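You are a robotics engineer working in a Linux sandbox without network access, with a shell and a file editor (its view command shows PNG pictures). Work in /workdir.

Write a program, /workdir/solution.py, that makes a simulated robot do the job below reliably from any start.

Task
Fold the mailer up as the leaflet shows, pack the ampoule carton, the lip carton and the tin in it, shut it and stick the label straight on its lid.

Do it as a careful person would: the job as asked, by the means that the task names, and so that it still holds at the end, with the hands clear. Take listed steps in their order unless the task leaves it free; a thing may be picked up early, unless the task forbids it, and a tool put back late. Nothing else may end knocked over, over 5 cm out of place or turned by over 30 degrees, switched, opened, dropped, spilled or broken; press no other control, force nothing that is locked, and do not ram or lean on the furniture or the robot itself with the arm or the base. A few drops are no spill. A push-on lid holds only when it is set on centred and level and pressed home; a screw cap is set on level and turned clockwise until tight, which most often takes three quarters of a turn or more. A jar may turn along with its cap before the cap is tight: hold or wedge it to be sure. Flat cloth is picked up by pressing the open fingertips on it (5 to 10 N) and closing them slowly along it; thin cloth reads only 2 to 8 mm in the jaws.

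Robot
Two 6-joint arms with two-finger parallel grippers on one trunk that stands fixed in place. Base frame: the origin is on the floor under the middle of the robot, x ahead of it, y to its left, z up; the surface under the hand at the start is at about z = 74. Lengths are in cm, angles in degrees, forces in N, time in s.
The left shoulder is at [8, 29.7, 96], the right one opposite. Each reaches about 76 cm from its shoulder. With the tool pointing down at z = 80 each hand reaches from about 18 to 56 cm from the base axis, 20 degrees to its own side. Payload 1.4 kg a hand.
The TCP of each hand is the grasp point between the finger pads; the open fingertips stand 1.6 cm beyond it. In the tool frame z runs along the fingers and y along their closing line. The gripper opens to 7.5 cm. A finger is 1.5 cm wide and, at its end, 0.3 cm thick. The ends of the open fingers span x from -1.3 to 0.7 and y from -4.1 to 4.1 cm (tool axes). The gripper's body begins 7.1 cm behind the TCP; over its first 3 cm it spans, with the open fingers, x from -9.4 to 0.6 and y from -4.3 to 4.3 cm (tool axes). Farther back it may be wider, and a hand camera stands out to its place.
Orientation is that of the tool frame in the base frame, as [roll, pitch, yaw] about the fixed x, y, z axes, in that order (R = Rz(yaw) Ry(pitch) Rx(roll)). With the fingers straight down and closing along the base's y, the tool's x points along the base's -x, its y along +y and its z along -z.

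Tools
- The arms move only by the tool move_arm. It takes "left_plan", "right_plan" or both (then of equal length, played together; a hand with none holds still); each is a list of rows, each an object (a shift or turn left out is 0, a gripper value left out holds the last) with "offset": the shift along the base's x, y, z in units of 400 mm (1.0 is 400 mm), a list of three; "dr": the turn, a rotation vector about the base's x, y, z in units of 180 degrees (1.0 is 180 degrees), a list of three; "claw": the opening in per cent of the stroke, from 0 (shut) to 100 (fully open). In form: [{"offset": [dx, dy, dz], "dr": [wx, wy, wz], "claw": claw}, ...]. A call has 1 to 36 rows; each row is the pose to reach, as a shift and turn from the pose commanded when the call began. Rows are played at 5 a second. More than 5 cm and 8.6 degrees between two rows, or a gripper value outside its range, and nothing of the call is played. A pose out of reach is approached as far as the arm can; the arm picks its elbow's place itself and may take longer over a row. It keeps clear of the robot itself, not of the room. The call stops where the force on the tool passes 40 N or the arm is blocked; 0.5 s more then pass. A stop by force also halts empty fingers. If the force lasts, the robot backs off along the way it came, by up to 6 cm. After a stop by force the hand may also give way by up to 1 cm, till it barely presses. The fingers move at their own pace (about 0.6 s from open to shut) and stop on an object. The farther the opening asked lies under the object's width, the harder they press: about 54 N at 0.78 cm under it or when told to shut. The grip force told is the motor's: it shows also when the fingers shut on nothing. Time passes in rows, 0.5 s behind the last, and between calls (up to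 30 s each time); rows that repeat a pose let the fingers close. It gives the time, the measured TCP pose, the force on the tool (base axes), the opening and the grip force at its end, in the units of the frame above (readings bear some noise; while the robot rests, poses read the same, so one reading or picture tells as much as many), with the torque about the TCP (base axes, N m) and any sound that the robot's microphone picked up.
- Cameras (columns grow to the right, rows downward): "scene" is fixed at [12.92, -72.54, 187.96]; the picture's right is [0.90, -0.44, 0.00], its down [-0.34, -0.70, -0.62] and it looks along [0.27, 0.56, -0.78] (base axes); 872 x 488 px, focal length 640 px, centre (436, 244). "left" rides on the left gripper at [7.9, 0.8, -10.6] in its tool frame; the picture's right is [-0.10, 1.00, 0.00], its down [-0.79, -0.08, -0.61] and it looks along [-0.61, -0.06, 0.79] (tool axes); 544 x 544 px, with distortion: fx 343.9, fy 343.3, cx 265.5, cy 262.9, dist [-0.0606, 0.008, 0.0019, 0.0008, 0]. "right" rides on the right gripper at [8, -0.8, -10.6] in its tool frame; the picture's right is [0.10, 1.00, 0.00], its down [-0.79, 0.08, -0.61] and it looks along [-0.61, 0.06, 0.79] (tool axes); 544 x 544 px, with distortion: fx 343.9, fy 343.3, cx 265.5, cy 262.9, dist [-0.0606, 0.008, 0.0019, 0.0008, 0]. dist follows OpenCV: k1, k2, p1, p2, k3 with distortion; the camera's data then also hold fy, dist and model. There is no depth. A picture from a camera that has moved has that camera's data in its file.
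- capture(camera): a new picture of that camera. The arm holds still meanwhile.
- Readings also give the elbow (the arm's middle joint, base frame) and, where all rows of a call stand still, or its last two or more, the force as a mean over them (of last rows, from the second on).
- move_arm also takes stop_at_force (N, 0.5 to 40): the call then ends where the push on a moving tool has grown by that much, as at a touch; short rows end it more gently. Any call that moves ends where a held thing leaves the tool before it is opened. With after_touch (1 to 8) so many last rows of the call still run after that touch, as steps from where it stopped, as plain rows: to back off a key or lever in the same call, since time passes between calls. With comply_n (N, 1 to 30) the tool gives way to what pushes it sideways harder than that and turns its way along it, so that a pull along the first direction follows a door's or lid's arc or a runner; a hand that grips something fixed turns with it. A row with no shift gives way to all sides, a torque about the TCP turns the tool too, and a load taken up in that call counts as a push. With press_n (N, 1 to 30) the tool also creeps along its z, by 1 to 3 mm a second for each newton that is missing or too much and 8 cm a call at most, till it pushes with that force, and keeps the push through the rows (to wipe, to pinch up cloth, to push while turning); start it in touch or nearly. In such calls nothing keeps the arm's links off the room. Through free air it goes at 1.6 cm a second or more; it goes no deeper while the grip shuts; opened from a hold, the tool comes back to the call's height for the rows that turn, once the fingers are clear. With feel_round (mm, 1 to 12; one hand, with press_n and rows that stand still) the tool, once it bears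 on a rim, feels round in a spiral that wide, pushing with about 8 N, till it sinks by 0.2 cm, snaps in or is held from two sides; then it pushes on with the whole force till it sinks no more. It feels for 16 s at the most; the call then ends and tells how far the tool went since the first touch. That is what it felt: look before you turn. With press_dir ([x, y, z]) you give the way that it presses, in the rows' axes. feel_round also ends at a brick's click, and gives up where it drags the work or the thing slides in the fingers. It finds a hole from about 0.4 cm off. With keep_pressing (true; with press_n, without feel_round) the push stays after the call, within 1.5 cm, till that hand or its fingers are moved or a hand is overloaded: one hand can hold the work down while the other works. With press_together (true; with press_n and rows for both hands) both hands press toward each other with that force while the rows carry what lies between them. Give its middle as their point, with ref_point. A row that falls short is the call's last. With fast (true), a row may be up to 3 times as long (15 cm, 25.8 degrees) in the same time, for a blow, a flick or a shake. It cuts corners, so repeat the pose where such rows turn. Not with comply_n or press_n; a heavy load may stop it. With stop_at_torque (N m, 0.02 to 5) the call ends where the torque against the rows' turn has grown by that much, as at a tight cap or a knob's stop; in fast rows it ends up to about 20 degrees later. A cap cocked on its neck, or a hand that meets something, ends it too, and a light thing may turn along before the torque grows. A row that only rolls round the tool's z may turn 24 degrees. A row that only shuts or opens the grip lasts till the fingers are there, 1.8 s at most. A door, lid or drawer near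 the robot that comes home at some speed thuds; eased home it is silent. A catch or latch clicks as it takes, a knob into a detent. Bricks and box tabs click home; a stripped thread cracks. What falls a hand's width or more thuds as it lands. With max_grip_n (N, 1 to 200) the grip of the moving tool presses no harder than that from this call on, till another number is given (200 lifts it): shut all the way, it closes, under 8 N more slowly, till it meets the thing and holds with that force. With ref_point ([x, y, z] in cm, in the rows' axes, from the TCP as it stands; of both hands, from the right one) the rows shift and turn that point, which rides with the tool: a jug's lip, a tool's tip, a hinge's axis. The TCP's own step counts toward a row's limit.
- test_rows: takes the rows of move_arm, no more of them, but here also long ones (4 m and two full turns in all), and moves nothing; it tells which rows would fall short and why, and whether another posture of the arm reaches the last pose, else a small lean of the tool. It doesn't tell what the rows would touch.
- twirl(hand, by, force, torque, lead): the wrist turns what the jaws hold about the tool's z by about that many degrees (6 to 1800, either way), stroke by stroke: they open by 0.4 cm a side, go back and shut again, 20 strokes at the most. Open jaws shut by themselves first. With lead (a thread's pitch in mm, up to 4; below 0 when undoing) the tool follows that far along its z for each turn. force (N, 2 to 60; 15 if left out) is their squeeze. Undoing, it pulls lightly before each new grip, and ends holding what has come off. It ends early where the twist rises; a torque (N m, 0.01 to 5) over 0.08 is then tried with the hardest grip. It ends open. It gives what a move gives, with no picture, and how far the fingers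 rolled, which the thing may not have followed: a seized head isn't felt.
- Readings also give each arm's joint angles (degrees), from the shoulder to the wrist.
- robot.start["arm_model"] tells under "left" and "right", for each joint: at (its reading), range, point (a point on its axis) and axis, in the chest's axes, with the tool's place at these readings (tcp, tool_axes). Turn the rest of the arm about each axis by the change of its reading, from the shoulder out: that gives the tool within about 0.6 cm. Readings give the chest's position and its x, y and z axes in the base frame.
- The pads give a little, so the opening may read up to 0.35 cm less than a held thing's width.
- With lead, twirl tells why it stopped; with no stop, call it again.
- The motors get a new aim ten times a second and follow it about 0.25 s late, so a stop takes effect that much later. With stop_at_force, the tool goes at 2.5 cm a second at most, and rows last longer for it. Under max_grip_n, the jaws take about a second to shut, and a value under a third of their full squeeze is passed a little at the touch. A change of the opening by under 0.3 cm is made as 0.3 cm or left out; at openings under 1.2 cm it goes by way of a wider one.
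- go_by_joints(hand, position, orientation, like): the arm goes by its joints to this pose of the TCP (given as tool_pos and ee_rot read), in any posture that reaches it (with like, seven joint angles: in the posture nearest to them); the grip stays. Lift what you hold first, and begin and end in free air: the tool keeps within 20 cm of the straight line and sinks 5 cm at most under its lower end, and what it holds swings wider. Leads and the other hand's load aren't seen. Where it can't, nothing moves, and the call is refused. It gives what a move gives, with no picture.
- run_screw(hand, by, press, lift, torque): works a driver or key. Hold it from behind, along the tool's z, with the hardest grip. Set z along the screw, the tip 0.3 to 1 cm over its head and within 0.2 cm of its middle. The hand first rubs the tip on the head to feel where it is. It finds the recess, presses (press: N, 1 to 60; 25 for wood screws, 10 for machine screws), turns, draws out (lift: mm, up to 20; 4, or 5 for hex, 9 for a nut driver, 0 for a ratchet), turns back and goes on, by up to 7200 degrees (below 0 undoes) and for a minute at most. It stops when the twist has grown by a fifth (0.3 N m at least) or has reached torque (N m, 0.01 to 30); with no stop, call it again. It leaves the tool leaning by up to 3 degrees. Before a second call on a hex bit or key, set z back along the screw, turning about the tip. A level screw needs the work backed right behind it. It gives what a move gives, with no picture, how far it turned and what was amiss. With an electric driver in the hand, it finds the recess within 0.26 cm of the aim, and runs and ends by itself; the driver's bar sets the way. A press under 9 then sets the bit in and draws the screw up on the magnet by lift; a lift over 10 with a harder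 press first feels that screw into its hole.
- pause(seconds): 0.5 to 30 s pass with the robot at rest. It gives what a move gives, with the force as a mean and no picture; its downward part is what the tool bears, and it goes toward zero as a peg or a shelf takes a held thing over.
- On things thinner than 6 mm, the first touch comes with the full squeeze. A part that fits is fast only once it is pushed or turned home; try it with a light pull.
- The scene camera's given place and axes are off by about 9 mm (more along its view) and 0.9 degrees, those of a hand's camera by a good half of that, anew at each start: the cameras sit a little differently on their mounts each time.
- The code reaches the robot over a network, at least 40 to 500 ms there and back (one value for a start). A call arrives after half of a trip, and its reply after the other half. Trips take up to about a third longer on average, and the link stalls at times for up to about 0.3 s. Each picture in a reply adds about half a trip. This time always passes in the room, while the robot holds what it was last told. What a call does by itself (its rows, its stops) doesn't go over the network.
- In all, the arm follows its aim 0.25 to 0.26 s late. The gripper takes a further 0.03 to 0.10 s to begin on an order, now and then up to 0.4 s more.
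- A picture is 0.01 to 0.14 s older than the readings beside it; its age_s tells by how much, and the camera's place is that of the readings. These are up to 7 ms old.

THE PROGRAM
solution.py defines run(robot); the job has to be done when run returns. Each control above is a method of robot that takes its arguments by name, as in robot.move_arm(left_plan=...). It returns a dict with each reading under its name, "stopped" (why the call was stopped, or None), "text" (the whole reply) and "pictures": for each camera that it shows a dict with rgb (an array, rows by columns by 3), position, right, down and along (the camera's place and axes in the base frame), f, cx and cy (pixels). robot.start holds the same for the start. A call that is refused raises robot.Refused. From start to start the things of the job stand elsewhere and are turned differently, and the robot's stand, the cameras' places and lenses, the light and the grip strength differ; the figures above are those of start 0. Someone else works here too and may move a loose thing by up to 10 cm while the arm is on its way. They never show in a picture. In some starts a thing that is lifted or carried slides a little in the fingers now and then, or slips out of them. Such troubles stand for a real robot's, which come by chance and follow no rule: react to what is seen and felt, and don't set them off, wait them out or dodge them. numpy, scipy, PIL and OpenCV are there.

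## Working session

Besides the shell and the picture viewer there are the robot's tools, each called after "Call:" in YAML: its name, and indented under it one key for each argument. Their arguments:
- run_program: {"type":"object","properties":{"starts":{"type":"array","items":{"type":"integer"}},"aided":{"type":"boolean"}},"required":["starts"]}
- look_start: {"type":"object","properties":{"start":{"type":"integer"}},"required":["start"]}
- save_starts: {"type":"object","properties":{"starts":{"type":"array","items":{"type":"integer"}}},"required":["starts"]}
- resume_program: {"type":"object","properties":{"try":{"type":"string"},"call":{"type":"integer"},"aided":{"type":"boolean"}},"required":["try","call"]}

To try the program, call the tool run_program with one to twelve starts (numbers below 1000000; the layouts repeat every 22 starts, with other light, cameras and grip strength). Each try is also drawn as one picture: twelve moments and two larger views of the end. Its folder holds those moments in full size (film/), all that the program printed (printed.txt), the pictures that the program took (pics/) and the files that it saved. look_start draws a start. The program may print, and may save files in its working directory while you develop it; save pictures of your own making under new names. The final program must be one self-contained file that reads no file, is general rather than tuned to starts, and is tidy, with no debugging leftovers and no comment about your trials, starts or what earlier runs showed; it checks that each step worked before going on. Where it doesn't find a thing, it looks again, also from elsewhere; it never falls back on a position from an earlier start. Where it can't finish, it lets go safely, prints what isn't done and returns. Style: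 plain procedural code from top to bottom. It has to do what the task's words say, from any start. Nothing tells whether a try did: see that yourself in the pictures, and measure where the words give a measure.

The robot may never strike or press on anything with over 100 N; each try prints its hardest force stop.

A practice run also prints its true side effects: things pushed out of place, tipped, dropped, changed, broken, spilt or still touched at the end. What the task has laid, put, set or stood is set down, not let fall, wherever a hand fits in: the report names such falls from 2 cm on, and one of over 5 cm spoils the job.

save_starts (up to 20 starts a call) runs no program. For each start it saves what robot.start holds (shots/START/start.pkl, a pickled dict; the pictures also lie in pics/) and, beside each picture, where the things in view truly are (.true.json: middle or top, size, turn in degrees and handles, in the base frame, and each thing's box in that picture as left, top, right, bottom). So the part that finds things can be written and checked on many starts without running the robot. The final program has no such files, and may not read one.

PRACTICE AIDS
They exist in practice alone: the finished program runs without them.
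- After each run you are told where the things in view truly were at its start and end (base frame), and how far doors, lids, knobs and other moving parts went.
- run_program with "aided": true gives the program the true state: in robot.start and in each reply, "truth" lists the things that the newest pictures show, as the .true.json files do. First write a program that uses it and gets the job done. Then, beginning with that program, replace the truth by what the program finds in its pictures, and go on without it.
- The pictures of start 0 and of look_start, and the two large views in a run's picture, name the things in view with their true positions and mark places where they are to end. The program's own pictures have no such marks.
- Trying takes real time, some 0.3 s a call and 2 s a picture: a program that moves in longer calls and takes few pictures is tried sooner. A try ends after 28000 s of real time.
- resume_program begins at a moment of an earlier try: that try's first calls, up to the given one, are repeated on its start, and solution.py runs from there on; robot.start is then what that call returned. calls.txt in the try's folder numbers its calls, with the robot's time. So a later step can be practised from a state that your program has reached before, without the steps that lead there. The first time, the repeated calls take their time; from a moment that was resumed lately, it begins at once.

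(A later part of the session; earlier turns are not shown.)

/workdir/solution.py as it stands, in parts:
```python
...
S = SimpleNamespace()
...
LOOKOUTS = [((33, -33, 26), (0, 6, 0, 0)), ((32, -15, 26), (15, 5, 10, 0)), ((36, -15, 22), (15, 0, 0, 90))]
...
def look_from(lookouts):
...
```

```bash
cd /workdir && sed -n 150,200p dev/aid.py && cat dev/all.py && diff -ru old/src_ctx20b src
```

```text
    def tip_on_mailer(hand): return (S.aim[hand].p - placed(S.mailer, np.zeros(3))) @ about(Z, S.mailer[2]) * (OUTWARD[hand], 1, 1)
    def true_up(hand): pass
    def lost_good(hand): return False
    def pinch(hand, name, force=200): grip(hand, 0, force)
    _seat = seating_way
    def seating_way(hand, gap, down=0, lean=0):
        S.clicks += down > 20; return _seat(hand, gap, down, lean)
    def sighting(views, name): return (np.array([*placed(S.mailer, (0, STACK_V, 0))[:2], S.mailer[2]]), 1) if views == ['look'] else (pose_of(T[name]) + (0, 0, 90 * (name[0] == 'a')), TRAY_FLOOR)
    def find_label(views): return not S.held
    def find_feeder(view): return False
    def label_in_hand(view, hold): return hold
    def patches(*a): return []
    _grip, _pf = grip, pinch_fold
    def grip(hand, gap, force=200, wait=0):
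        _grip(hand, gap, force, wait)
        if force == 22: S.reply[hand + '_finger_gap'] = 5
    def pinch_fold(hand, ways, pressed=0):
        _pf(hand, ways, pressed); S.reply[hand + '_finger_gap'] = 0.5
    def survey():
        look_from(LOOKOUTS); S.views = []
        if hasattr(S, 'room'): return
        S.mailer = pose_of(T['mailer']); S.mailer[2] = wrap(S.mailer[2] + 90) - 90; L = S.places['label'] = pose_of(T['label']); S.places['feeder'] = np.r_[placed(L, (0, 4.3, 0))[:2], L[2]]; S.edge = L[0] - 24
        tray = pose_of(T['goods tray']) if 'goods tray' in T else np.array([T['tin']['centre'][0] + 2.5, T['tin']['centre'][1], T['tin']['yaw']])
        cl = np.zeros(TABLE_CELLS.shape[:2], np.uint8)
        for pose, size in ((tray, (13.5, 30.5)), (S.places['feeder'], (12.5, 15)), (np.array([S.edge + 70, S.mailer[1], -90]), (36, 38))):
            cl |= (abs((TABLE_CELLS - placed(pose, np.zeros(3))) @ about(Z, pose[2]))[..., :2] < np.array(size) / 2).all(-1)
        S.clutter = TABLE_CELLS[cl > 0]; S.room = cv2.distanceTransform(1 - cl, cv2.DIST_L2, 5) - cv2.distanceTransform(cl, cv2.DIST_L2, 5) - 0.5 + cl
BASE, VERBOSE, RESUME = 0, 1, None
_run = run
def run(robot):
    global STAGES
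    if RESUME:
        _begin = globals()['set_up']
        def resumed(robot):
            _begin(robot)
            STAGES[0] = (*STAGES[0][:2], False, 8)
        globals()['set_up'] = resumed
    STAGES = [(*s[:3], min(s[3], FAILS)) for s in STAGES]
    try: _run(robot); log('END', S.reply['time_s'], angles(S.reply), {k: (T[k]['centre'], T[k]['yaw']) for k in (*GOODS, 'label') if k in T})
    except Stop: log('STOPPED')
FAILS = 3
diff -ru old/src_ctx20b/30_vision.py src/30_vision.py
--- old/src_ctx20b/30_vision.py	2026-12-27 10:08:57.634345307 +0000
+++ src/30_vision.py	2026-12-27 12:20:58.748657662 +0000
@@ -15,16 +15,31 @@
     return cv2.getStructuringElement(cv2.MORPH_ELLIPSE, (2 * radius + 1,) * 2)
 
 
+def chroma_of(rgb):
+    return np.log(rgb[..., ::2] / rgb[..., 1:2])
+
+
+def balance_for(rgb):
+    """Gains that make up for a camera's warm or cool cast and for dim light, from a picture that is mostly table."""
+    pixels = rgb[rgb.max(2) > np.median(rgb.max(2))][::7]
+    casts = np.outer(np.linspace(-0.4, 0.4, 21), (1, -1))
+    wood = np.median(pixels[max((length(chroma_of(pixels) - WOOD - cast) < 0.11 for cast in casts), key=np.sum)], 0)
+    return np.float32(np.exp(np.insert(WOOD - chroma_of(wood), 1, 0)) * max(100 / wood[1], 1))
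+
+
 def view_of(hand, data):
     """A hand camera's picture without distortion, with its pixels sorted by colour."""
     given, wanted = (np.array([[data['f'], 0, data['cx']], [0, fy, data['cy']], [0, 0, 1]])
                      for fy in (data['fy'], data['f']))
     rgb = smoothed(cv2.undistort(data['rgb'], given, np.array(data['dist']), None, wanted).astype(np.float32), 1.2) + 2
+    if hand not in S.balance:
+        S.balance[hand] = balance_for(rgb)
+    rgb *= S.balance[hand]
     axes = Rotation.from_matrix(np.column_stack([data['right'], data['down'], data['along']])).as_matrix()
     view = SimpleNamespace(hand=hand, rgb=rgb, bright=rgb.max(2), read={side: reading(side) for side in HANDS},
                            f=data['f'], centre=np.array([data['cx'], data['cy']]),
                            given=np.array(data['position']), given_axes=axes)
-    lit, chroma = view.bright > 35, np.log(rgb[..., ::2] / rgb[..., 1:2])
+    lit, chroma = view.bright > 35, chroma_of(rgb)
     wood = (view.bright > 55) & (length(chroma - WOOD) < 0.2)
     if wood.mean() > 0.1:
         S.cast[hand] = np.median(chroma[wood], 0) - WOOD
diff -ru old/src_ctx20b/40_fold.py src/40_fold.py
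--- old/src_ctx20b/40_fold.py	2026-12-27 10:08:57.634134397 +0000
+++ src/40_fold.py	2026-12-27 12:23:48.776500688 +0000
@@ -240,10 +240,11 @@
     return [way for ways in vars(parts).values() for way in ways]
 
 
-def pry(hand, flap, R):
+def pry(hand, flap, R, misses):
+    """After each miss the finger bears down a little more, so as not to ride up on the flap."""
     ways = pry_ways(hand, flap, R)
     stroke(hand, ways.over[1:] + ways.touch, cm=0.8)
-    floor = tip_on_mailer(hand)[2]
+    floor = tip_on_mailer(hand)[2] - 0.12 * misses
     stroke(hand, pry_ways(hand, flap, R, floor).push, cm=0.6)
     edge = np.clip((tip_on_mailer(hand) - flap.hinge) @ flap.runs - flap.span - 0.3, -0.8, 0.8)
     ways = pry_ways(hand, flap, R, floor, edge)
@@ -261,9 +262,9 @@
     hold_down(OTHER[hand], hold_places, [*joined(pry_ways(hand, flap, R)), *then], sweeps)
     stroke(hand, pry_ways(hand, flap, R).over, cm=3)
     look(hand, spread=STILL)
-    for _ in range(5):
+    for misses in range(5):
         if edge_height(name) < RAISED:
-            pry(hand, flap, R)
+            pry(hand, flap, R, misses)
             look(hand, {name: (S.folds[name], 16)})
     if edge_height(name) < RAISED:
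         raise Failed(f'the {name} did not come off the table')
@@ -341,7 +342,7 @@
 
 
 def fold_front_wall():
-    """The nearer hand works beside the wall's notch, and the other holds the floor down near its own end."""
+    """The nearer hand works beside the wall's notch. The other holds the floor down, short of the slots at its end."""
     parts = S.unsure = ['front wall', 'left front ear', 'right front ear']
     if S.folds['front wall'] < PRIED:
         lay_straight()
@@ -350,9 +351,9 @@
     chosen = choose(hand, lambda **choice: joined(front_wall_fold_ways(hand, **choice)), obstacles(without=parts), None,
                     u=(2.1 if u > -3 else -3.6,), lean=(28, 20), forward=(18, 10, 3))
     path = [way for manner in (ROCKING, WIDE_ROCKING) for way in joined(front_wall_pry_ways(hand, u, manner))]
-    hold_down(OTHER[hand], [(side - u, 3.0) for side in (5, 4, 3) if 7 < side - u < 9.5],
-              path + joined(front_wall_fold_ways(hand, **chosen)),
-              [{'front wall': angle} for angle in (75, 130, 165)], (0, -4, -22), tight=True)
+    path += joined(front_wall_fold_ways(hand, **chosen))
+    hold_down(OTHER[hand], [(min(5 - u, 8.0), 3)], path, [{'front wall': angle} for angle in (75, 130, 165)],
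+              (0, -4, -22), tight=True)
     look(hand)
     for manner in (ROCKING, WIDE_ROCKING, RUBBING, ROCKING, RUBBING):
         if S.folds['front wall'] < PRIED and abs(wrap(S.mailer[2] + 90)) < 15:
diff -ru old/src_ctx20b/45_walls.py src/45_walls.py
--- old/src_ctx20b/45_walls.py	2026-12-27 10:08:57.634273537 +0000
+++ src/45_walls.py	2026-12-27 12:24:13.528587452 +0000
@@ -80,7 +80,7 @@
 
 def seating_steps():
     """Opening, squeeze, push and lean of the tries at seating the tabs, which slide in only while held lightly."""
-    steps = [(0, 200, 0, 0)]
+    steps = []
     for squeeze, lean in ((7, 0), (11, 0), (9, 4), (11, -3), (15, 0), (11, 7), (9, 0)):
         grips = [(1.5, 200, 6), (0, squeeze, 4), (0, squeeze, 26)] + [(gap, 200, 27) for gap in (1.4, 0.92, 0.5, 1.4)]
         if squeeze > 10:
@@ -99,21 +99,22 @@
 
 
 def get_under_side_flap(hand, tilt):
-    """Where the fingers run against the flap's edge, they pry it higher while the other hand keeps its hold."""
+    """Where the flap's edge lies too low for the fingers, they pry it higher while the other hand keeps its hold."""
     name = hand + ' inner wall'
-    for _ in range(3):
-        travel(hand, roll_ways(hand, tilt).enter[0])
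-        look(hand)
-        ways = roll_ways(hand, tilt)
-        stroke(hand, ways.enter, cm=1.8)
-        if tip_on_mailer(hand)[0] < FLAP_U - 0.4:
-            return ways
-        stroke(hand, ways.enter[1::-1], cm=1.8)
+    for misses in range(5):
+        if edge_height(name) > 0.6 * RAISED:
+            travel(hand, roll_ways(hand, tilt).enter[0])
+            look(hand)
+            ways = roll_ways(hand, tilt)
+            stroke(hand, ways.enter, cm=1.8)
+            if tip_on_mailer(hand)[0] < FLAP_U - 0.4:
+                return ways
+            stroke(hand, ways.enter[1::-1], cm=1.8)
         R = plan_pry(hand, name, SIDE_FLAP, SIDE_FLAP_POSTURES, standing(OTHER[hand]))
         travel(hand, pry_ways(hand, SIDE_FLAP, R).over[1])
         look(hand)
-        pry(hand, SIDE_FLAP, R)
-        look(hand, {name: (18, 8)})
+        pry(hand, SIDE_FLAP, R, misses)
+        look(hand, {name: (18, 8, 0)})
     raise Failed(f'the {hand} hand did not get under the side flap')
 
 
@@ -123,8 +124,11 @@
     S.unsure = parts[:3] + ['back wall', 'right back ear'] * (hand == 'left')
     ways = get_under_side_flap(hand, tilt)
     stroke(hand, ways.carry + ways.roll)
-    S.folds.update(zip(parts, (48, 35, 55)))
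     S.bears_at[hand] = PALM
+    stroke(hand, [seating_way(hand, 0)], cm=0.7, settle=6, max_grip_n=200)
+    if reading(hand).gap < 0.35:
+        raise Failed(f'the {hand} side flap did not come up')
+    S.folds.update(zip(parts, (48, 35, 55)))
     for gap, squeeze, down, lean in seating_steps():
         if S.clicks == clicks:
             stroke(hand, [seating_way(hand, gap, down, lean)], cm=0.7, settle=2 if gap else 6, max_grip_n=squeeze)
diff -ru old/src_ctx20b/55_lid.py src/55_lid.py
--- old/src_ctx20b/55_lid.py	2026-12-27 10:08:57.634317767 +0000
+++ src/55_lid.py	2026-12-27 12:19:30.957858205 +0000
@@ -59,7 +59,7 @@
     look(hand)
     ways = lid_flap_ways(hand, name, **chosen, **options)
     pinch_fold(hand, ways, pressed)
-    if pressed and not 0.36 < reading(hand).gap < 1.2:
+    if pressed and not 0.31 < reading(hand).gap < 1.2:
         raise Failed(f'the {name} did not fold over')
     return ways.leave
 
diff -ru old/src_ctx20b/70_run.py src/70_run.py
--- old/src_ctx20b/70_run.py	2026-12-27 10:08:57.634360727 +0000
+++ src/70_run.py	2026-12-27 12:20:58.748779342 +0000
@@ -4,7 +4,7 @@
 
 def set_up(robot):
     S.robot, S.reply, S.clicks, S.wariness = robot, robot.start, 0, 0.0
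-    S.aim, S.lead, S.held, S.places, S.unsure = {}, {}, {}, {}, []
+    S.aim, S.lead, S.held, S.places, S.balance, S.unsure = {}, {}, {}, {}, {}, []
     S.error, S.load, S.bears_at = (dict.fromkeys(HANDS, value) for value in (NO_ERROR, NO_LOAD, 0))
     S.mount, S.cast = dict.fromkeys(HANDS, np.zeros(3)), dict.fromkeys(HANDS, np.zeros(2))
     S.mailer, S.folds, S.clutter = np.zeros(3), dict.fromkeys(NAMES[1:], 0.0), np.zeros((0, 3))
```

```bash
cd /workdir && python3 - <<'E'
s=open('dev/aid.py').read()
if 'DRY_STUB' not in s:
    s=s.replace("    def survey():\n        look_from(LOOKOUTS)","""    _dstroke = stroke  # DRY_STUB
    def stroke(hand, ways, *a, **k):
        r = _dstroke(hand, ways, *a, **k)
        if sys._getframe(1).f_code.co_name == 'roll_side': S.reply[hand + '_finger_gap'] = max(S.reply[hand + '_finger_gap'], 0.5)
        return r
    def survey():
        look_from(LOOKOUTS)""")
    open('dev/aid.py','w').write(s)
E
cp -r src old/src_ctx21; time dev/mk dev/all.py -d 14 2>&1 | tail -8; cat src/*.py > solution.py; python3 -m py_compile solution.py; python3 -m pyflakes solution.py 2>&1 | head
```

```text
> slide_box [ 38.5 -13.5 -90. ] (array([ 39.5,   0. , -90. ]),)
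  room unfit_for_right_wall [ 38.5 -13.5 -90. ] -> [ 39.5   0.  -90. ] unfit 1.3 (2 s)
  plan ampoule carton ('left', (25, 0), 0, 0) take 0.0 lay [ 5.78  0.   12.  ]
  plan lip carton ('left', (35, 0), 0, 0) take 0.0 lay [ 4.04  0.   12.  ]
  plan tin ('left', (35, 0), 0, 0) take 0.0 lay [ 0. 90.  0.]
PRINT The label is not seen to lie straight in its place.
END 769.0  {'ampoule carton': ([49.5, 23.5, 75.2], -88.0), 'lip carton': ([31.5, 23.5, 75.2], -88.0), 'tin': ([38.8, 23.5, 75.2], -90.0), 'label': ([42.3, -46.7, 81.5], -100.0)}
dry ok 769.0 s 330 calls 89 looks
python3.13: No module named pyflakes
real	0m19.754s
user	0m19.508s
sys	0m0.090s
```

Call:
run_program:
  starts: [136,137,138,139,140,141,142,143,144,145,146,147]

```text
start 136: the program ran to its end; ended at 819 s after 454 calls; force stops 1, the hardest at 40 N; side effects: none; picture: runs/088_start136/film.png
truly, at the start (base frame, cm): mailer middle [38.0, 5.7, 74.1], turned -65.0 degrees; ampoule carton middle [54.7, 38.7, 75.2], turned -90.0 degrees; mailer inside top [38.4, 5.9, 74.3], turned -65.0 degrees; lip carton middle [36.8, 39.3, 75.2], turned -90.0 degrees; tin middle [44.1, 39.0, 75.2], turned -92.0 degrees; label middle [47.1, -34.2, 81.5], turned -70.0 degrees; label feeder middle [51.2, -32.8, 77.7], turned -70.0 degrees; mailer right front ear middle [35.4, -9.4, 74.1], turned to -0.0 degrees (shut 90.0, open 0.0); mailer right inner wall middle [47.1, -13.4, 74.1], turned to 0.0 degrees (shut 90.0, open 0.0); mailer left inner wall middle [29.0, 24.9, 74.1], turned to 0.0 degrees (shut 90.0, open 0.0); mailer right wall top middle [45.5, -10.0, 74.1], turned to 0.0 degrees (shut 90.0, open 0.0); goods tray middle [47.3, 38.9, 74.6], turned -92.0 degrees; mailer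 right outer wall middle [43.9, -6.7, 74.1], turned to -0.0 degrees (shut 90.0, open 0.0); mailer left wall top middle [30.5, 21.5, 74.1], turned to 0.0 degrees (shut 90.0, open 0.0); mailer left outer wall middle [32.1, 18.2, 74.1], turned to -0.0 degrees (shut 90.0, open 0.0)
truly, at the end (base frame, cm): mailer middle [37.9, 1.1, 74.1], turned -90.0 degrees; label middle [37.8, -1.4, 80.9], turned -91.0 degrees; mailer left wall top middle [37.8, 11.1, 81.0], turned to 89.8 degrees (shut 90.0, open 0.0); mailer right wall top middle [38.0, -8.9, 80.9], turned to 93.2 degrees (shut 90.0, open 0.0); mailer left outer wall middle [37.8, 11.5, 77.6], turned to 89.6 degrees (shut 90.0, open 0.0); mailer left inner wall middle [37.8, 10.8, 77.6], turned to 89.6 degrees (shut 90.0, open 0.0); mailer right front ear middle [34.8, -8.9, 77.4], turned to 89.5 degrees (shut 90.0, open 0.0); mailer right outer wall middle [38.0, -9.2, 77.6], turned to 89.6 degrees (shut 90.0, open 0.0); mailer right inner wall middle [38.0, -8.5, 77.6], turned to 86.2 degrees (shut 90.0, open 0.0); mailer right lid wing middle [38.1, -7.5, 78.3], turned to 103.1 degrees (shut 90.0, open 0.0); label feeder middle [51.2, -32.8, 77.7], turned -70.0 degrees; goods tray middle [47.3, 38.9, 74.6], turned -92.0 degrees; mailer lid middle [37.9, 1.1, 80.7], turned to 91.4 degrees (shut 90.0, open 0.0); mailer front wall middle [32.2, 1.1, 77.5], turned to 89.4 degrees (shut 90.0, open 0.0); mailer tuck flap middle [32.5, 1.1, 77.4], turned to 88.2 degrees (shut 90.0, open 0.0); mailer back wall middle [43.5, 1.2, 77.6], turned to 91.0 degrees (shut 90.0, open 0.0)
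truly, parts that move: mailer right front ear turns from 90 (shut) to 0 (open) degrees: -0 at the start, -76.2 to 172 on the way, 89.5 at the end; mailer right inner wall turns from 90 (shut) to 0 (open) degrees: 0 at the start, 0 to 108.2 on the way, 86.2 at the end; mailer left inner wall turns from 90 (shut) to 0 (open) degrees: 0 at the start, -0.4 to 108.5 on the way, 89.6 at the end; mailer right wall top turns from 90 (shut) to 0 (open) degrees: 0 at the start, 0 to 94.9 on the way, 93.2 at the end; mailer right outer wall turns from 90 (shut) to 0 (open) degrees: -0 at the start, -0.1 to 90.4 on the way, 89.6 at the end; mailer left wall top turns from 90 (shut) to 0 (open) degrees: 0 at the start, -0.4 to 94.1 on the way, 89.8 at the end; mailer left outer wall turns from 90 (shut) to 0 (open) degrees: -0 at the start, -0 to 90.4 on the way, 89.6 at the end; mailer left back ear turns from 90 (shut) to 0 (open) degrees: 0 at the start, 0 to 172 on the way, 89.5 at the end

start 137: the program ran to its end; ended at 883 s after 444 calls; force stops 2, the hardest at 40 N; side effects: none; picture: runs/088_start137/film.png
truly, at the start (base frame, cm): mailer middle [44.5, -6.0, 74.1], turned -65.0 degrees; ampoule carton middle [59.2, 28.7, 75.2], turned -88.0 degrees; mailer inside top [44.9, -5.9, 74.3], turned -65.0 degrees; lip carton middle [41.2, 28.7, 75.2], turned -88.0 degrees; tin middle [48.5, 28.7, 75.2], turned -90.0 degrees; label middle [51.3, -42.8, 81.5], turned -87.0 degrees; label feeder middle [55.6, -42.6, 77.7], turned -87.0 degrees; mailer right front ear middle [41.8, -21.2, 74.1], turned to -0.0 degrees (shut 90.0, open 0.0); mailer right inner wall middle [53.6, -25.2, 74.1], turned to 0.0 degrees (shut 90.0, open 0.0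); mailer right wall top middle [52.0, -21.8, 74.1], turned to 0.0 degrees (shut 90.0, open 0.0); goods tray middle [51.7, 28.7, 74.6], turned -90.0 degrees; mailer right outer wall middle [50.4, -18.5, 74.1], turned to -0.0 degrees (shut 90.0, open 0.0); mailer front wall middle [36.3, -9.9, 74.1], turned to 0.0 degrees (shut 90.0, open 0.0); mailer left inner wall middle [35.4, 13.1, 74.1], turned to 0.0 degrees (shut 90.0, open 0.0)
truly, at the end (base frame, cm): mailer middle [37.3, 1.0, 74.1], turned -91.0 degrees; label middle [37.3, -1.1, 80.9], turned -91.0 degrees; mailer left wall top middle [37.4, 11.0, 81.0], turned to 90.2 degrees (shut 90.0, open 0.0); mailer right wall top middle [37.3, -9.0, 80.9], turned to 92.3 degrees (shut 90.0, open 0.0); mailer left front ear middle [34.3, 11.0, 77.4], turned to 89.5 degrees (shut 90.0, open 0.0); mailer right front ear middle [34.1, -9.0, 77.4], turned to 89.5 degrees (shut 90.0, open 0.0); mailer left outer wall middle [37.4, 11.3, 77.6], turned to 89.6 degrees (shut 90.0, open 0.0); mailer right outer wall middle [37.2, -9.4, 77.6], turned to 89.6 degrees (shut 90.0, open 0.0); mailer left lid wing middle [37.6, 10.0, 78.2], turned to 93.7 degrees (shut 90.0, open 0.0); mailer right inner wall middle [37.3, -8.7, 77.6], turned to 87.1 degrees (shut 90.0, open 0.0); mailer right lid wing middle [37.4, -7.6, 78.3], turned to 103.2 degrees (shut 90.0, open 0.0); goods tray middle [51.7, 28.7, 74.6], turned -90.0 degrees; mailer lid middle [37.4, 1.0, 80.7], turned to 91.5 degrees (shut 90.0, open 0.0); mailer front wall middle [31.7, 1.0, 77.5], turned to 89.4 degrees (shut 90.0, open 0.0); mailer tuck flap middle [32.0, 1.0, 77.4], turned to 88.1 degrees (shut 90.0, open 0.0); label feeder middle [55.6, -42.6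, 77.7], turned -87.0 degrees
truly, parts that move: mailer right front ear turns from 90 (shut) to 0 (open) degrees: -0 at the start, -65.2 to 172 on the way, 89.5 at the end; mailer right inner wall turns from 90 (shut) to 0 (open) degrees: 0 at the start, 0 to 108.3 on the way, 87.1 at the end; mailer right wall top turns from 90 (shut) to 0 (open) degrees: 0 at the start, 0 to 94 on the way, 92.3 at the end; mailer right outer wall turns from 90 (shut) to 0 (open) degrees: -0 at the start, -0 to 90.4 on the way, 89.6 at the end; mailer front wall turns from 90 (shut) to 0 (open) degrees: 0 at the start, 0 to 158.3 on the way, 89.4 at the end; mailer left inner wall turns from 90 (shut) to 0 (open) degrees: 0 at the start, 0 to 109.7 on the way, 89.2 at the end; mailer left wall top turns from 90 (shut) to 0 (open) degrees: 0 at the start, 0 to 94.3 on the way, 90.2 at the end; mailer left outer wall turns from 90 (shut) to 0 (open) degrees: -0 at the start, -0 to 90.4 on the way, 89.6 at the end

start 138: the program ran to its end; ended at 1153 s after 542 calls; force stops 4, the hardest at 43 N; side effects: none; picture: runs/088_start138/film.png
truly, at the start (base frame, cm): mailer middle [49.0, -19.3, 74.1], turned -46.0 degrees; ampoule carton middle [66.1, 18.6, 75.2], turned -81.0 degrees; mailer inside top [49.3, -19.0, 74.3], turned -46.0 degrees; lip carton middle [48.3, 16.4, 75.2], turned -81.0 degrees; tin middle [55.5, 17.3, 75.2], turned -83.0 degrees; label middle [56.7, -49.5, 81.5], turned -88.0 degrees; mailer left front ear middle [33.9, -16.4, 74.1], turned to -0.0 degrees (shut 90.0, open 0.0); mailer left wall top middle [36.9, -6.7, 74.1], turned to -0.0 degrees (shut 90.0, open 0.0); mailer left outer wall middle [39.5, -9.4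, 74.1], turned to -0.0 degrees (shut 90.0, open 0.0); mailer left inner wall middle [34.4, -4.0, 74.1], turned to 0.0 degrees (shut 90.0, open 0.0); mailer front wall middle [42.5, -25.5, 74.1], turned to 0.0 degrees (shut 90.0, open 0.0); mailer left back ear middle [46.8, -4.1, 74.1], turned to 0.0 degrees (shut 90.0, open 0.0); mailer back wall middle [55.6, -13.0, 74.1], turned to -0.0 degrees (shut 90.0, open 0.0); mailer right front ear middle [51.2, -34.5, 74.1], turned to -0.0 degrees (shut 90.0, open 0.0); mailer left lid wing middle [53.9, 1.6, 74.1], turned to 0.0 degrees (shut 90.0, open 0.0); mailer right outer wall middle [58.5, -29.2, 74.1], turned to -0.0 degrees (shut 90.0, open 0.0)
truly, at the end (base frame, cm): mailer middle [37.3, 0.0, 74.1], turned -89.0 degrees; label middle [37.2, -2.7, 80.9], turned -90.0 degrees; mailer right wall top middle [37.4, -10.0, 80.9], turned to 91.6 degrees (shut 90.0, open 0.0); mailer left wall top middle [37.2, 10.0, 81.0], turned to 90.3 degrees (shut 90.0, open 0.0); mailer right front ear middle [34.2, -10.0, 77.4], turned to 89.5 degrees (shut 90.0, open 0.0); mailer right outer wall middle [37.4, -10.4, 77.6], turned to 89.6 degrees (shut 90.0, open 0.0); mailer left front ear middle [34.0, 10.0, 77.4], turned to 89.5 degrees (shut 90.0, open 0.0); mailer right inner wall middle [37.4, -9.6, 77.6], turned to 87.8 degrees (shut 90.0, open 0.0); mailer left outer wall middle [37.2, 10.4, 77.6], turned to 89.6 degrees (shut 90.0, open 0.0); mailer right lid wing middle [37.5, -8.6, 78.3], turned to 103.2 degrees (shut 90.0, open 0.0); mailer left lid wing middle [37.4, 9.1, 78.2], turned to 92.9 degrees (shut 90.0, open 0.0); mailer lid middle [37.3, 0.0, 80.7], turned to 91.4 degrees (shut 90.0, open 0.0);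 mailer front wall middle [31.6, -0.1, 77.5], turned to 89.3 degrees (shut 90.0, open 0.0); mailer tuck flap middle [31.9, -0.1, 77.4], turned to 88.3 degrees (shut 90.0, open 0.0); mailer back wall middle [42.9, 0.0, 77.6], turned to 91.0 degrees (shut 90.0, open 0.0); goods tray middle [58.8, 17.7, 74.6], turned -83.0 degrees
truly, parts that move: mailer left front ear turns from 90 (shut) to 0 (open) degrees: -0 at the start, -77.8 to 172 on the way, 89.5 at the end; mailer left wall top turns from 90 (shut) to 0 (open) degrees: -0 at the start, -0 to 94.4 on the way, 90.3 at the end; mailer left outer wall turns from 90 (shut) to 0 (open) degrees: -0 at the start, -1.1 to 90.4 on the way, 89.6 at the end; mailer left inner wall turns from 90 (shut) to 0 (open) degrees: 0 at the start, 0 to 109.8 on the way, 89.1 at the end; mailer front wall turns from 90 (shut) to 0 (open) degrees: 0 at the start, -5.4 to 161.3 on the way, 89.3 at the end; mailer left back ear turns from 90 (shut) to 0 (open) degrees: 0 at the start, 0 to 172 on the way, 89.5 at the end; mailer back wall turns from 90 (shut) to 0 (open) degrees: -0 at the start, -0.2 to 91.1 on the way, 91 at the end; mailer right front ear turns from 90 (shut) to 0 (open) degrees: -0 at the start, -77.8 to 172 on the way, 89.5 at the end
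Trying again, as the mailer is not as expected.

start 139: the program ran to its end; ended at 822 s after 459 calls; force stops 1, the hardest at 40 N; side effects: none; picture: runs/088_start139/film.png
truly, at the start (base frame, cm): mailer middle [46.5, 5.7, 74.1], turned -103.0 degrees; ampoule carton middle [59.5, 38.5, 75.2], turned -88.0 degrees; mailer inside top [46.9, 5.6, 74.3], turned -103.0 degrees; lip carton middle [41.5, 38.5, 75.2], turned -88.0 degrees; tin middle [48.8, 38.5, 75.2], turned -90.0 degrees; label middle [51.3, -34.9, 81.5], turned -87.0 degrees; mailer right front ear middle [35.0, -4.5, 74.1], turned to -0.0 degrees (shut 90.0, open 0.0); mailer front wall middle [37.7, 7.7, 74.1], turned to 0.0 degrees (shut 90.0, open 0.0); mailer right outer wall middle [43.4, -7.7, 74.1], turned to -0.0 degrees (shut 90.0, open 0.0); mailer right wall top middle [42.6, -11.4, 74.1], turned to 0.0 degrees (shut 90.0, open 0.0); mailer right inner wall middle [41.7, -14.9, 74.1], turned to 0.0 degrees (shut 90.0, open 0.0); mailer right back ear middle [52.4, -8.5, 74.1], turned to 0.0 degrees (shut 90.0, open 0.0); mailer left front ear middle [40.7, 19.9, 74.1], turned to -0.0 degrees (shut 90.0, open 0.0); mailer back wall middle [55.4, 3.6, 74.1], turned to -0.0 degrees (shut 90.0, open 0.0); mailer left outer wall middle [49.6, 19.1, 74.1], turned to -0.0 degrees (shut 90.0, open 0.0); mailer right lid wing middle [61.3, -9.8, 74.1], turned to 0.0 degrees (shut 90.0, open 0.0)
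truly, at the end (base frame, cm): label middle [35.5, -2.2, 80.9], turned -88.0 degrees; mailer left wall top middle [35.5, 10.6, 81.0], turned to 89.2 degrees (shut 90.0, open 0.0); mailer right wall top middle [36.2, -9.4, 80.9], turned to 93.3 degrees (shut 90.0, open 0.0); mailer left outer wall middle [35.5, 10.9, 77.6], turned to 89.6 degrees (shut 90.0, open 0.0); mailer left lid wing middle [35.7, 9.7, 78.2], turned to 92.2 degrees (shut 90.0, open 0.0); mailer right front ear middle [33.0, -9.5, 77.4], turned to 89.6 degrees (shut 90.0, open 0.0); mailer right outer wall middle [36.2, -9.8, 77.6], turned to 89.6 degrees (shut 90.0, open 0.0); mailer right inner wall middle [36.1, -9.1, 77.6], turned to 86.1 degrees (shut 90.0, open 0.0); mailer right lid wing middle [36.3, -8.0, 78.3], turned to 103.2 degrees (shut 90.0, open 0.0); mailer lid middle [35.9, 0.6, 80.7], turned to 91.4 degrees (shut 90.0, open 0.0); label feeder middle [55.6, -34.6, 77.7], turned -87.0 degrees; goods tray middle [52.0, 38.5, 74.6], turned -90.0 degrees; mailer front wall middle [30.2, 0.4, 77.5], turned to 89.4 degrees (shut 90.0, open 0.0); mailer tuck flap middle [30.5, 0.4, 77.4], turned to 88.2 degrees (shut 90.0, open 0.0); mailer back wall middle [41.4, 0.7, 77.6], turned to 91.0 degrees (shut 90.0, open 0.0)
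truly, parts that move: mailer right front ear turns from 90 (shut) to 0 (open) degrees: -0 at the start, -73 to 172 on the way, 89.6 at the end; mailer front wall turns from 90 (shut) to 0 (open) degrees: 0 at the start, 0 to 160.2 on the way, 89.4 at the end; mailer right outer wall turns from 90 (shut) to 0 (open) degrees: -0 at the start, -0 to 90.4 on the way, 89.6 at the end; mailer right wall top turns from 90 (shut) to 0 (open) degrees: 0 at the start, -0.4 to 95 on the way, 93.3 at the end; mailer right inner wall turns from 90 (shut) to 0 (open) degrees: 0 at the start, -0.3 to 97.2 on the way, 86.1 at the end; mailer right back ear turns from 90 (shut) to 0 (open) degrees: 0 at the start, 0 to 172 on the way, 89.6 at the end; mailer left front ear turns from 90 (shut) to 0 (open) degrees: -0 at the start, -73 to 172 on the way, 89.6 at the end; mailer back wall turns from 90 (shut) to 0 (open) degrees: -0 at the start, -0 to 91.1 on the way, 91 at the end

start 140: the program ran to its end; ended at 957 s after 519 calls; force stops 4, the hardest at 40 N; side effects: none; picture: runs/088_start140/film.png
truly, at the start (base frame, cm): mailer middle [34.8, 1.2, 74.1], turned -107.0 degrees; ampoule carton middle [50.0, 38.9, 75.2], turned -83.0 degrees; mailer inside top [35.2, 1.0, 74.3], turned -107.0 degrees; lip carton middle [32.0, 37.4, 75.2], turned -83.0 degrees; tin middle [39.3, 38.0, 75.2], turned -85.0 degrees; label middle [41.4, -33.4, 81.5], turned -70.0 degrees; label feeder middle [45.5, -31.9, 77.7], turned -70.0 degrees; mailer left front ear middle [29.9, 15.7, 74.1], turned to -0.0 degrees (shut 90.0, open 0.0); mailer left inner wall middle [40.9, 21.4, 74.1], turned to 0.0 degrees (shut 90.0, open 0.0); mailer left wall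 top middle [39.8, 17.9, 74.1], turned to 0.0 degrees (shut 90.0, open 0.0); mailer left outer wall middle [38.8, 14.3, 74.1], turned to -0.0 degrees (shut 90.0, open 0.0); mailer right inner wall middle [28.7, -19.1, 74.1], turned to 0.0 degrees (shut 90.0, open 0.0); goods tray middle [42.5, 38.3, 74.6], turned -85.0 degrees; mailer right wall top middle [29.7, -15.6, 74.1], turned to 0.0 degrees (shut 90.0, open 0.0); mailer front wall middle [26.1, 3.8, 74.1], turned to 0.0 degrees (shut 90.0, open 0.0); mailer left back ear middle [46.9, 10.6, 74.1], turned to 0.0 degrees (shut 90.0, open 0.0)
truly, at the end (base frame, cm): mailer middle [36.6, 1.1, 74.1], turned -87.0 degrees; label middle [36.6, -1.1, 80.9], turned -86.0 degrees; mailer left wall top middle [36.0, 11.1, 81.0], turned to 89.6 degrees (shut 90.0, open 0.0); label feeder middle [45.5, -31.9, 77.7], turned -70.0 degrees; mailer right wall top middle [37.2, -8.9, 80.9], turned to 92.4 degrees (shut 90.0, open 0.0); mailer left front ear middle [32.8, 10.9, 77.4], turned to 89.5 degrees (shut 90.0, open 0.0); mailer left outer wall middle [35.9, 11.4, 77.6], turned to 89.6 degrees (shut 90.0, open 0.0); mailer left lid wing middle [36.2, 10.2, 78.2], turned to 92.5 degrees (shut 90.0, open 0.0); mailer left inner wall middle [36.0, 10.7, 77.6], turned to 89.8 degrees (shut 90.0, open 0.0); mailer right front ear middle [34.0, -9.1, 77.4], turned to 89.5 degrees (shut 90.0, open 0.0); mailer right outer wall middle [37.2, -9.2, 77.6], turned to 89.6 degrees (shut 90.0, open 0.0); mailer right inner wall middle [37.1, -8.5, 77.6], turned to 87.0 degrees (shut 90.0, open 0.0); goods tray middle [42.5, 38.3, 74.6], turned -85.0 degrees; mailer right lid wing middle [37.2, -7.5, 78.3], turned to 103.2 degrees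 (shut 90.0, open 0.0); mailer lid middle [36.6, 1.1, 80.7], turned to 91.4 degrees (shut 90.0, open 0.0); mailer front wall middle [30.9, 0.8, 77.5], turned to 89.3 degrees (shut 90.0, open 0.0)
truly, parts that move: mailer left front ear turns from 90 (shut) to 0 (open) degrees: -0 at the start, -76 to 172 on the way, 89.5 at the end; mailer left inner wall turns from 90 (shut) to 0 (open) degrees: 0 at the start, 0 to 110 on the way, 89.8 at the end; mailer left wall top turns from 90 (shut) to 0 (open) degrees: 0 at the start, 0 to 94 on the way, 89.6 at the end; mailer left outer wall turns from 90 (shut) to 0 (open) degrees: -0 at the start, -0 to 90.4 on the way, 89.6 at the end; mailer right inner wall turns from 90 (shut) to 0 (open) degrees: 0 at the start, 0 to 109.2 on the way, 87 at the end; mailer right wall top turns from 90 (shut) to 0 (open) degrees: 0 at the start, 0 to 94.8 on the way, 92.4 at the end; mailer front wall turns from 90 (shut) to 0 (open) degrees: 0 at the start, 0 to 160.8 on the way, 89.3 at the end; mailer left back ear turns from 90 (shut) to 0 (open) degrees: 0 at the start, 0 to 172 on the way, 89.5 at the end
Trying again, as a hand was stopped on its way.

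start 141: the program ran to its end; ended at 875 s after 501 calls; force stops 1, the hardest at 40 N; side effects: none; picture: runs/088_start141/film.png
truly, at the start (base frame, cm): mailer middle [32.8, 0.9, 74.1], turned -99.0 degrees; ampoule carton middle [49.1, 32.3, 75.2], turned -93.0 degrees; mailer inside top [33.2, 0.8, 74.3], turned -99.0 degrees; lip carton middle [31.1, 33.9, 75.2], turned -93.0 degrees; tin middle [38.4, 33.3, 75.2], turned -95.0 degrees; label middle [42.1, -36.4, 81.5], turned -92.0 degrees; mailer right front ear middle [22.1, -10.1, 74.1], turned to -0.0 degrees (shut 90.0, open 0.0); mailer front wall middle [23.9, 2.2, 74.1], turned to 0.0 degrees (shut 90.0, open 0.0); mailer left inner wall middle [36.0, 21.8, 74.1], turned to 0.0 degrees (shut 90.0, open 0.0); goods tray middle [41.6, 33.0, 74.6], turned -95.0 degrees; mailer right outer wall middle [30.7, -12.7, 74.1], turned to -0.0 degrees (shut 90.0, open 0.0); mailer left wall top middle [35.4, 18.1, 74.1], turned to 0.0 degrees (shut 90.0, open 0.0); mailer right wall top middle [30.1, -16.4, 74.1], turned to 0.0 degrees (shut 90.0, open 0.0); mailer left outer wall middle [34.9, 14.5, 74.1], turned to -0.0 degrees (shut 90.0, open 0.0); mailer right inner wall middle [29.5, -20.0, 74.1], turned to 0.0 degrees (shut 90.0, open 0.0); mailer right back ear middle [39.7, -12.9, 74.1], turned to 0.0 degrees (shut 90.0, open 0.0)
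truly, at the end (base frame, cm): label middle [37.1, -1.8, 80.9], turned -89.0 degrees; mailer left wall top middle [36.7, 10.9, 81.0], turned to 89.1 degrees (shut 90.0, open 0.0); mailer right wall top middle [37.1, -9.2, 80.9], turned to 92.0 degrees (shut 90.0, open 0.0); goods tray middle [41.6, 33.0, 74.6], turned -95.0 degrees; mailer left front ear middle [33.5, 10.8, 77.4], turned to 89.5 degrees (shut 90.0, open 0.0); mailer left outer wall middle [36.6, 11.2, 77.6], turned to 89.6 degrees (shut 90.0, open 0.0); mailer left lid wing middle [36.8, 10.0, 78.2], turned to 92.1 degrees (shut 90.0, open 0.0); mailer right front ear middle [34.0, -9.2, 77.4], turned to 89.5 degrees (shut 90.0, open 0.0); mailer right outer wall middle [37.1, -9.5, 77.6], turned to 89.6 degrees (shut 90.0, open 0.0); label feeder middle [46.4, -36.6, 77.7], turned -92.0 degrees; mailer right inner wall middle [37.1, -8.8, 77.6], turned to 87.4 degrees (shut 90.0, open 0.0); mailer right lid wing middle [37.3, -7.8, 78.3], turned to 103.2 degrees (shut 90.0, open 0.0); mailer lid middle [36.9, 0.9, 80.7], turned to 91.4 degrees (shut 90.0, open 0.0); mailer front wall middle [31.2, 0.7, 77.5], turned to 89.4 degrees (shut 90.0, open 0.0); mailer tuck flap middle [31.5, 0.7, 77.4], turned to 88.2 degrees (shut 90.0, open 0.0); mailer back wall middle [42.5, 1.0, 77.6], turned to 91.0 degrees (shut 90.0, open 0.0)
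truly, parts that move: mailer right front ear turns from 90 (shut) to 0 (open) degrees: -0 at the start, -76.1 to 172 on the way, 89.5 at the end; mailer front wall turns from 90 (shut) to 0 (open) degrees: 0 at the start, 0 to 160.9 on the way, 89.4 at the end; mailer left inner wall turns from 90 (shut) to 0 (open) degrees: 0 at the start, 0 to 106.9 on the way, 90.3 at the end; mailer right outer wall turns from 90 (shut) to 0 (open) degrees: -0 at the start, -0 to 90.4 on the way, 89.6 at the end; mailer left wall top turns from 90 (shut) to 0 (open) degrees: 0 at the start, 0 to 94.1 on the way, 89.1 at the end; mailer right wall top turns from 90 (shut) to 0 (open) degrees: 0 at the start, -0.2 to 94.2 on the way, 92 at the end; mailer left outer wall turns from 90 (shut) to 0 (open) degrees: -0 at the start, -0 to 90.4 on the way, 89.6 at the end; mailer right inner wall turns from 90 (shut) to 0 (open) degrees: 0 at the start, -0.2 to 128.8 on the way, 87.4 at the end

start 142: the program ran to its end; ended at 1269 s after 603 calls; force stops 4, the hardest at 40 N; side effects: none; picture: runs/088_start142/film.png
truly, at the start (base frame, cm): mailer middle [41.5, 10.0, 74.1], turned 138.0 degrees; ampoule carton middle [49.7, 43.6, 75.2], turned -85.0 degrees; mailer inside top [41.2, 9.7, 74.3], turned 138.0 degrees; lip carton middle [31.7, 42.7, 75.2], turned -85.0 degrees; tin middle [39.0, 43.0, 75.2], turned -87.0 degrees; label middle [41.8, -27.6, 81.5], turned -81.0 degrees; label feeder middle [46.1, -27.0, 77.7], turned -81.0 degrees; mailer right inner wall middle [25.9, 24.3, 74.1], turned to 0.0 degrees (shut 90.0, open 0.0); mailer right wall top middle [28.6, 21.8, 74.1], turned to 0.0 degrees (shut 90.0, open 0.0); mailer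 right outer wall middle [31.3, 19.3, 74.1], turned to -0.0 degrees (shut 90.0, open 0.0); mailer right front ear middle [38.3, 25.0, 74.1], turned to -0.0 degrees (shut 90.0, open 0.0); mailer right back ear middle [26.2, 11.9, 74.1], turned to 0.0 degrees (shut 90.0, open 0.0); goods tray middle [42.2, 43.2, 74.6], turned -87.0 degrees; mailer left lid wing middle [38.0, -11.1, 74.1], turned to 0.0 degrees (shut 90.0, open 0.0); mailer front wall middle [47.6, 16.7, 74.1], turned to 0.0 degrees (shut 90.0, open 0.0); mailer tuck flap middle [23.6, -9.5, 74.1], turned to -0.0 degrees (shut 90.0, open 0.0)
truly, at the end (base frame, cm): label middle [38.0, 0.7, 80.9], turned -89.0 degrees; mailer left wall top middle [38.1, 13.2, 81.0], turned to 89.9 degrees (shut 90.0, open 0.0); label feeder middle [46.1, -27.0, 77.7], turned -81.0 degrees; mailer left inner wall middle [38.1, 12.9, 77.6], turned to 89.5 degrees (shut 90.0, open 0.0); mailer right wall top middle [38.3, -6.8, 80.9], turned to 92.8 degrees (shut 90.0, open 0.0); mailer right outer wall middle [38.3, -7.1, 77.6], turned to 89.6 degrees (shut 90.0, open 0.0); mailer right inner wall middle [38.3, -6.4, 77.6], turned to 86.6 degrees (shut 90.0, open 0.0); mailer right lid wing middle [38.4, -5.4, 78.3], turned to 103.2 degrees (shut 90.0, open 0.0); mailer lid middle [38.3, 3.2, 80.7], turned to 91.4 degrees (shut 90.0, open 0.0); goods tray middle [42.2, 43.2, 74.6], turned -87.0 degrees; mailer front wall middle [32.5, 3.2, 77.5], turned to 89.4 degrees (shut 90.0, open 0.0); mailer tuck flap middle [32.8, 3.2, 77.4], turned to 88.2 degrees (shut 90.0, open 0.0); mailer back wall middle [43.8, 3.3, 77.6], turned to 91.0 degrees (shut 90.0, open 0.0)
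truly, parts that move: mailer right inner wall turns from 90 (shut) to 0 (open) degrees: 0 at the start, -0.4 to 130.1 on the way, 86.6 at the end; mailer right wall top turns from 90 (shut) to 0 (open) degrees: 0 at the start, 0 to 93.7 on the way, 92.8 at the end; mailer right outer wall turns from 90 (shut) to 0 (open) degrees: -0 at the start, -0.1 to 90.4 on the way, 89.6 at the end; mailer right front ear turns from 90 (shut) to 0 (open) degrees: -0 at the start, -76.3 to 172 on the way, 89.5 at the end; mailer right back ear turns from 90 (shut) to 0 (open) degrees: 0 at the start, 0 to 172 on the way, 89.5 at the end; mailer left lid wing turns from 90 (shut) to 0 (open) degrees: 0 at the start, -0.1 to 172 on the way, 93.6 at the end; mailer front wall turns from 90 (shut) to 0 (open) degrees: 0 at the start, 0 to 160.9 on the way, 89.4 at the end; mailer tuck flap turns from 90 (shut) to 0 (open) degrees: -0 at the start, -0.1 to 123.5 on the way, 88.2 at the end
Trying again, as a hand was stopped on its way.
Trying again, as a hand was stopped on its way.

start 143: the program ran to its end; ended at 1099 s after 530 calls; force stops 3, the hardest at 40 N; side effects: none; picture: runs/088_start143/film.png
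truly, at the start (base frame, cm): mailer middle [47.5, 4.0, 74.1], turned 141.0 degrees; ampoule carton middle [37.2, 31.6, 75.2], turned 149.0 degrees; mailer inside top [47.3, 3.7, 74.3], turned 141.0 degrees; lip carton middle [46.9, 46.8, 75.2], turned 149.0 degrees; tin middle [42.9, 40.7, 75.2], turned 147.0 degrees; label middle [47.3, -34.1, 81.5], turned -83.0 degrees; mailer right lid wing middle [27.1, -2.6, 74.1], turned to 0.0 degrees (shut 90.0, open 0.0); mailer right back ear middle [32.2, 4.9, 74.1], turned to 0.0 degrees (shut 90.0, open 0.0); mailer lid middle [36.3, -10.0, 74.1], turned to -0.0 degrees (shut 90.0, open 0.0); mailer right inner wall middle [31.0, 17.3, 74.1], turned to 0.0 degrees (shut 90.0, open 0.0); mailer tuck flap middle [31.0, -16.6, 74.1], turned to -0.0 degrees (shut 90.0, open 0.0); mailer right wall top middle [33.9, 15.0, 74.1], turned to 0.0 degrees (shut 90.0, open 0.0); mailer back wall middle [41.8, -3.1, 74.1], turned to -0.0 degrees (shut 90.0, open 0.0); mailer right outer wall middle [36.8, 12.6, 74.1], turned to -0.0 degrees (shut 90.0, open 0.0); mailer right front ear middle [43.3, 18.8, 74.1], turned to -0.0 degrees (shut 90.0, open 0.0); goods tray middle [41.2, 38.0, 74.6], turned 147.0 degrees
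truly, at the end (base frame, cm): label middle [37.3, -0.8, 80.9], turned -89.0 degrees; mailer left wall top middle [37.5, 11.5, 81.0], turned to 89.6 degrees (shut 90.0, open 0.0); mailer right wall top middle [37.8, -8.5, 80.9], turned to 92.2 degrees (shut 90.0, open 0.0); mailer left front ear middle [34.3, 11.5, 77.4], turned to 89.5 degrees (shut 90.0, open 0.0); mailer left outer wall middle [37.5, 11.9, 77.6], turned to 89.6 degrees (shut 90.0, open 0.0); mailer left lid wing middle [37.6, 10.6, 78.2], turned to 93.0 degrees (shut 90.0, open 0.0); mailer right front ear middle [34.7, -8.5, 77.4], turned to 89.5 degrees (shut 90.0, open 0.0); mailer right outer wall middle [37.8, -8.8, 77.6], turned to 89.6 degrees (shut 90.0, open 0.0); mailer right inner wall middle [37.8, -8.1, 77.6], turned to 87.2 degrees (shut 90.0, open 0.0); goods tray middle [41.7, 39.8, 74.6], turned 148.0 degrees; mailer right lid wing middle [37.9, -7.1, 78.3], turned to 103.2 degrees (shut 90.0, open 0.0); label feeder middle [51.5, -33.5, 77.7], turned -83.0 degrees; mailer lid middle [37.7, 1.5, 80.7], turned to 91.3 degrees (shut 90.0, open 0.0); mailer front wall middle [32.0, 1.4, 77.5], turned to 89.3 degrees (shut 90.0, open 0.0); mailer tuck flap middle [32.3, 1.4, 77.4], turned to 88.3 degrees (shut 90.0, open 0.0); mailer back wall middle [43.2, 1.6, 77.6], turned to 91.1 degrees (shut 90.0, open 0.0)
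truly, parts that move: mailer right lid wing turns from 90 (shut) to 0 (open) degrees: 0 at the start, 0 to 172 on the way, 103.2 at the end; mailer right back ear turns from 90 (shut) to 0 (open) degrees: 0 at the start, 0 to 172 on the way, 89.5 at the end; mailer lid turns from 90 (shut) to 0 (open) degrees: -0 at the start, -0.9 to 91.4 on the way, 91.3 at the end; mailer right inner wall turns from 90 (shut) to 0 (open) degrees: 0 at the start, -0.4 to 109.1 on the way, 87.2 at the end; mailer tuck flap turns from 90 (shut) to 0 (open) degrees: -0 at the start, -0 to 124.4 on the way, 88.3 at the end; mailer right wall top turns from 90 (shut) to 0 (open) degrees: 0 at the start, -0.6 to 94.2 on the way, 92.2 at the end; mailer back wall turns from 90 (shut) to 0 (open) degrees: -0 at the start, -2.4 to 91.1 on the way, 91.1 at the end; mailer right outer wall turns from 90 (shut) to 0 (open) degrees: -0 at the start, -0 to 90.4 on the way, 89.6 at the end

start 144: the program ran to its end; ended at 915 s after 473 calls; force stops 0; side effects: none; picture: runs/088_start144/film.png
truly, at the start (base frame, cm): mailer middle [47.5, 3.5, 74.1], turned -51.0 degrees; ampoule carton middle [58.2, 39.4, 75.2], turned -93.0 degrees; mailer inside top [47.8, 3.8, 74.3], turned -51.0 degrees; lip carton middle [40.3, 41.0, 75.2], turned -93.0 degrees; tin middle [47.6, 40.3, 75.2], turned -95.0 degrees; label middle [55.8, -28.7, 81.5], turned -79.0 degrees; label feeder middle [60.0, -27.9, 77.7], turned -79.0 degrees; mailer right front ear middle [48.5, -11.8, 74.1], turned to -0.0 degrees (shut 90.0, open 0.0); goods tray middle [50.8, 40.0, 74.6], turned -95.0 degrees; mailer left inner wall middle [34.2, 20.0, 74.1], turned to 0.0 degrees (shut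 90.0, open 0.0); mailer front wall middle [40.5, -2.2, 74.1], turned to 0.0 degrees (shut 90.0, open 0.0)
truly, at the end (base frame, cm): mailer middle [39.0, 2.8, 74.1], turned -88.0 degrees; label middle [39.1, 0.0, 80.9], turned -87.0 degrees; mailer left wall top middle [38.6, 12.8, 81.0], turned to 90.3 degrees (shut 90.0, open 0.0); mailer left lid wing middle [38.8, 11.8, 78.2], turned to 93.2 degrees (shut 90.0, open 0.0); mailer right wall top middle [39.4, -7.3, 80.9], turned to 92.2 degrees (shut 90.0, open 0.0); mailer right front ear middle [36.3, -7.4, 77.4], turned to 89.5 degrees (shut 90.0, open 0.0); mailer right outer wall middle [39.4, -7.6, 77.6], turned to 89.6 degrees (shut 90.0, open 0.0); mailer right inner wall middle [39.4, -6.9, 77.6], turned to 87.2 degrees (shut 90.0, open 0.0); mailer right lid wing middle [39.5, -5.9, 78.3], turned to 103.2 degrees (shut 90.0, open 0.0); mailer lid middle [39.0, 2.8, 80.7], turned to 91.4 degrees (shut 90.0, open 0.0); mailer front wall middle [33.3, 2.5, 77.5], turned to 89.3 degrees (shut 90.0, open 0.0); mailer tuck flap middle [33.6, 2.5, 77.4], turned to 88.2 degrees (shut 90.0, open 0.0); goods tray middle [50.8, 40.0, 74.6], turned -95.0 degrees; mailer back wall middle [44.6, 3.0, 77.6], turned to 91.0 degrees (shut 90.0, open 0.0); label feeder middle [60.0, -27.9, 77.7], turned -79.0 degrees
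truly, parts that move: mailer right front ear turns from 90 (shut) to 0 (open) degrees: -0 at the start, -76.2 to 172 on the way, 89.5 at the end; mailer left inner wall turns from 90 (shut) to 0 (open) degrees: 0 at the start, 0 to 109.8 on the way, 89.1 at the end; mailer front wall turns from 90 (shut) to 0 (open) degrees: 0 at the start, -0.1 to 160.9 on the way, 89.3 at the end; mailer left wall top turns from 90 (shut) to 0 (open) degrees: -0 at the start, -0 to 94.8 on the way, 90.3 at the end; mailer left back ear turns from 90 (shut) to 0 (open) degrees: 0 at the start, 0 to 172 on the way, 89.5 at the end; mailer left outer wall turns from 90 (shut) to 0 (open) degrees: -0 at the start, -0 to 90.4 on the way, 89.6 at the end; mailer left lid wing turns from 90 (shut) to 0 (open) degrees: 0 at the start, -0.4 to 172 on the way, 93.2 at the end; mailer back wall turns from 90 (shut) to 0 (open) degrees: -0 at the start, -0.1 to 91.1 on the way, 91 at the end

start 145: the program ran to its end; ended at 917 s after 470 calls; force stops 1, the hardest at 40 N; side effects: none; picture: runs/088_start145/film.png
truly, at the start (base frame, cm): mailer middle [39.2, -7.3, 74.1], turned -85.0 degrees; ampoule carton middle [54.1, 29.3, 75.2], turned -88.0 degrees; mailer inside top [39.6, -7.3, 74.3], turned -85.0 degrees; lip carton middle [36.1, 29.2, 75.2], turned -88.0 degrees; tin middle [43.4, 29.2, 75.2], turned -90.0 degrees; label middle [46.1, -43.4, 81.5], turned -93.0 degrees; mailer left inner wall middle [37.4, 13.8, 74.1], turned to 0.0 degrees (shut 90.0, open 0.0); mailer left wall top middle [37.7, 10.1, 74.1], turned to 0.0 degrees (shut 90.0, open 0.0); mailer left outer wall middle [38.0, 6.4, 74.1], turned to -0.0 degrees (shut 90.0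, open 0.0); goods tray middle [46.6, 29.3, 74.6], turned -90.0 degrees; mailer left front ear middle [29.3, 4.4, 74.1], turned to -0.0 degrees (shut 90.0, open 0.0); mailer left back ear middle [47.0, 5.9, 74.1], turned to 0.0 degrees (shut 90.0, open 0.0); label feeder middle [50.3, -43.7, 77.7], turned -93.0 degrees; mailer right inner wall middle [41.0, -28.4, 74.1], turned to 0.0 degrees (shut 90.0, open 0.0); mailer left lid wing middle [56.1, 5.9, 74.1], turned to 0.0 degrees (shut 90.0, open 0.0); mailer right wall top middle [40.7, -24.7, 74.1], turned to 0.0 degrees (shut 90.0, open 0.0)
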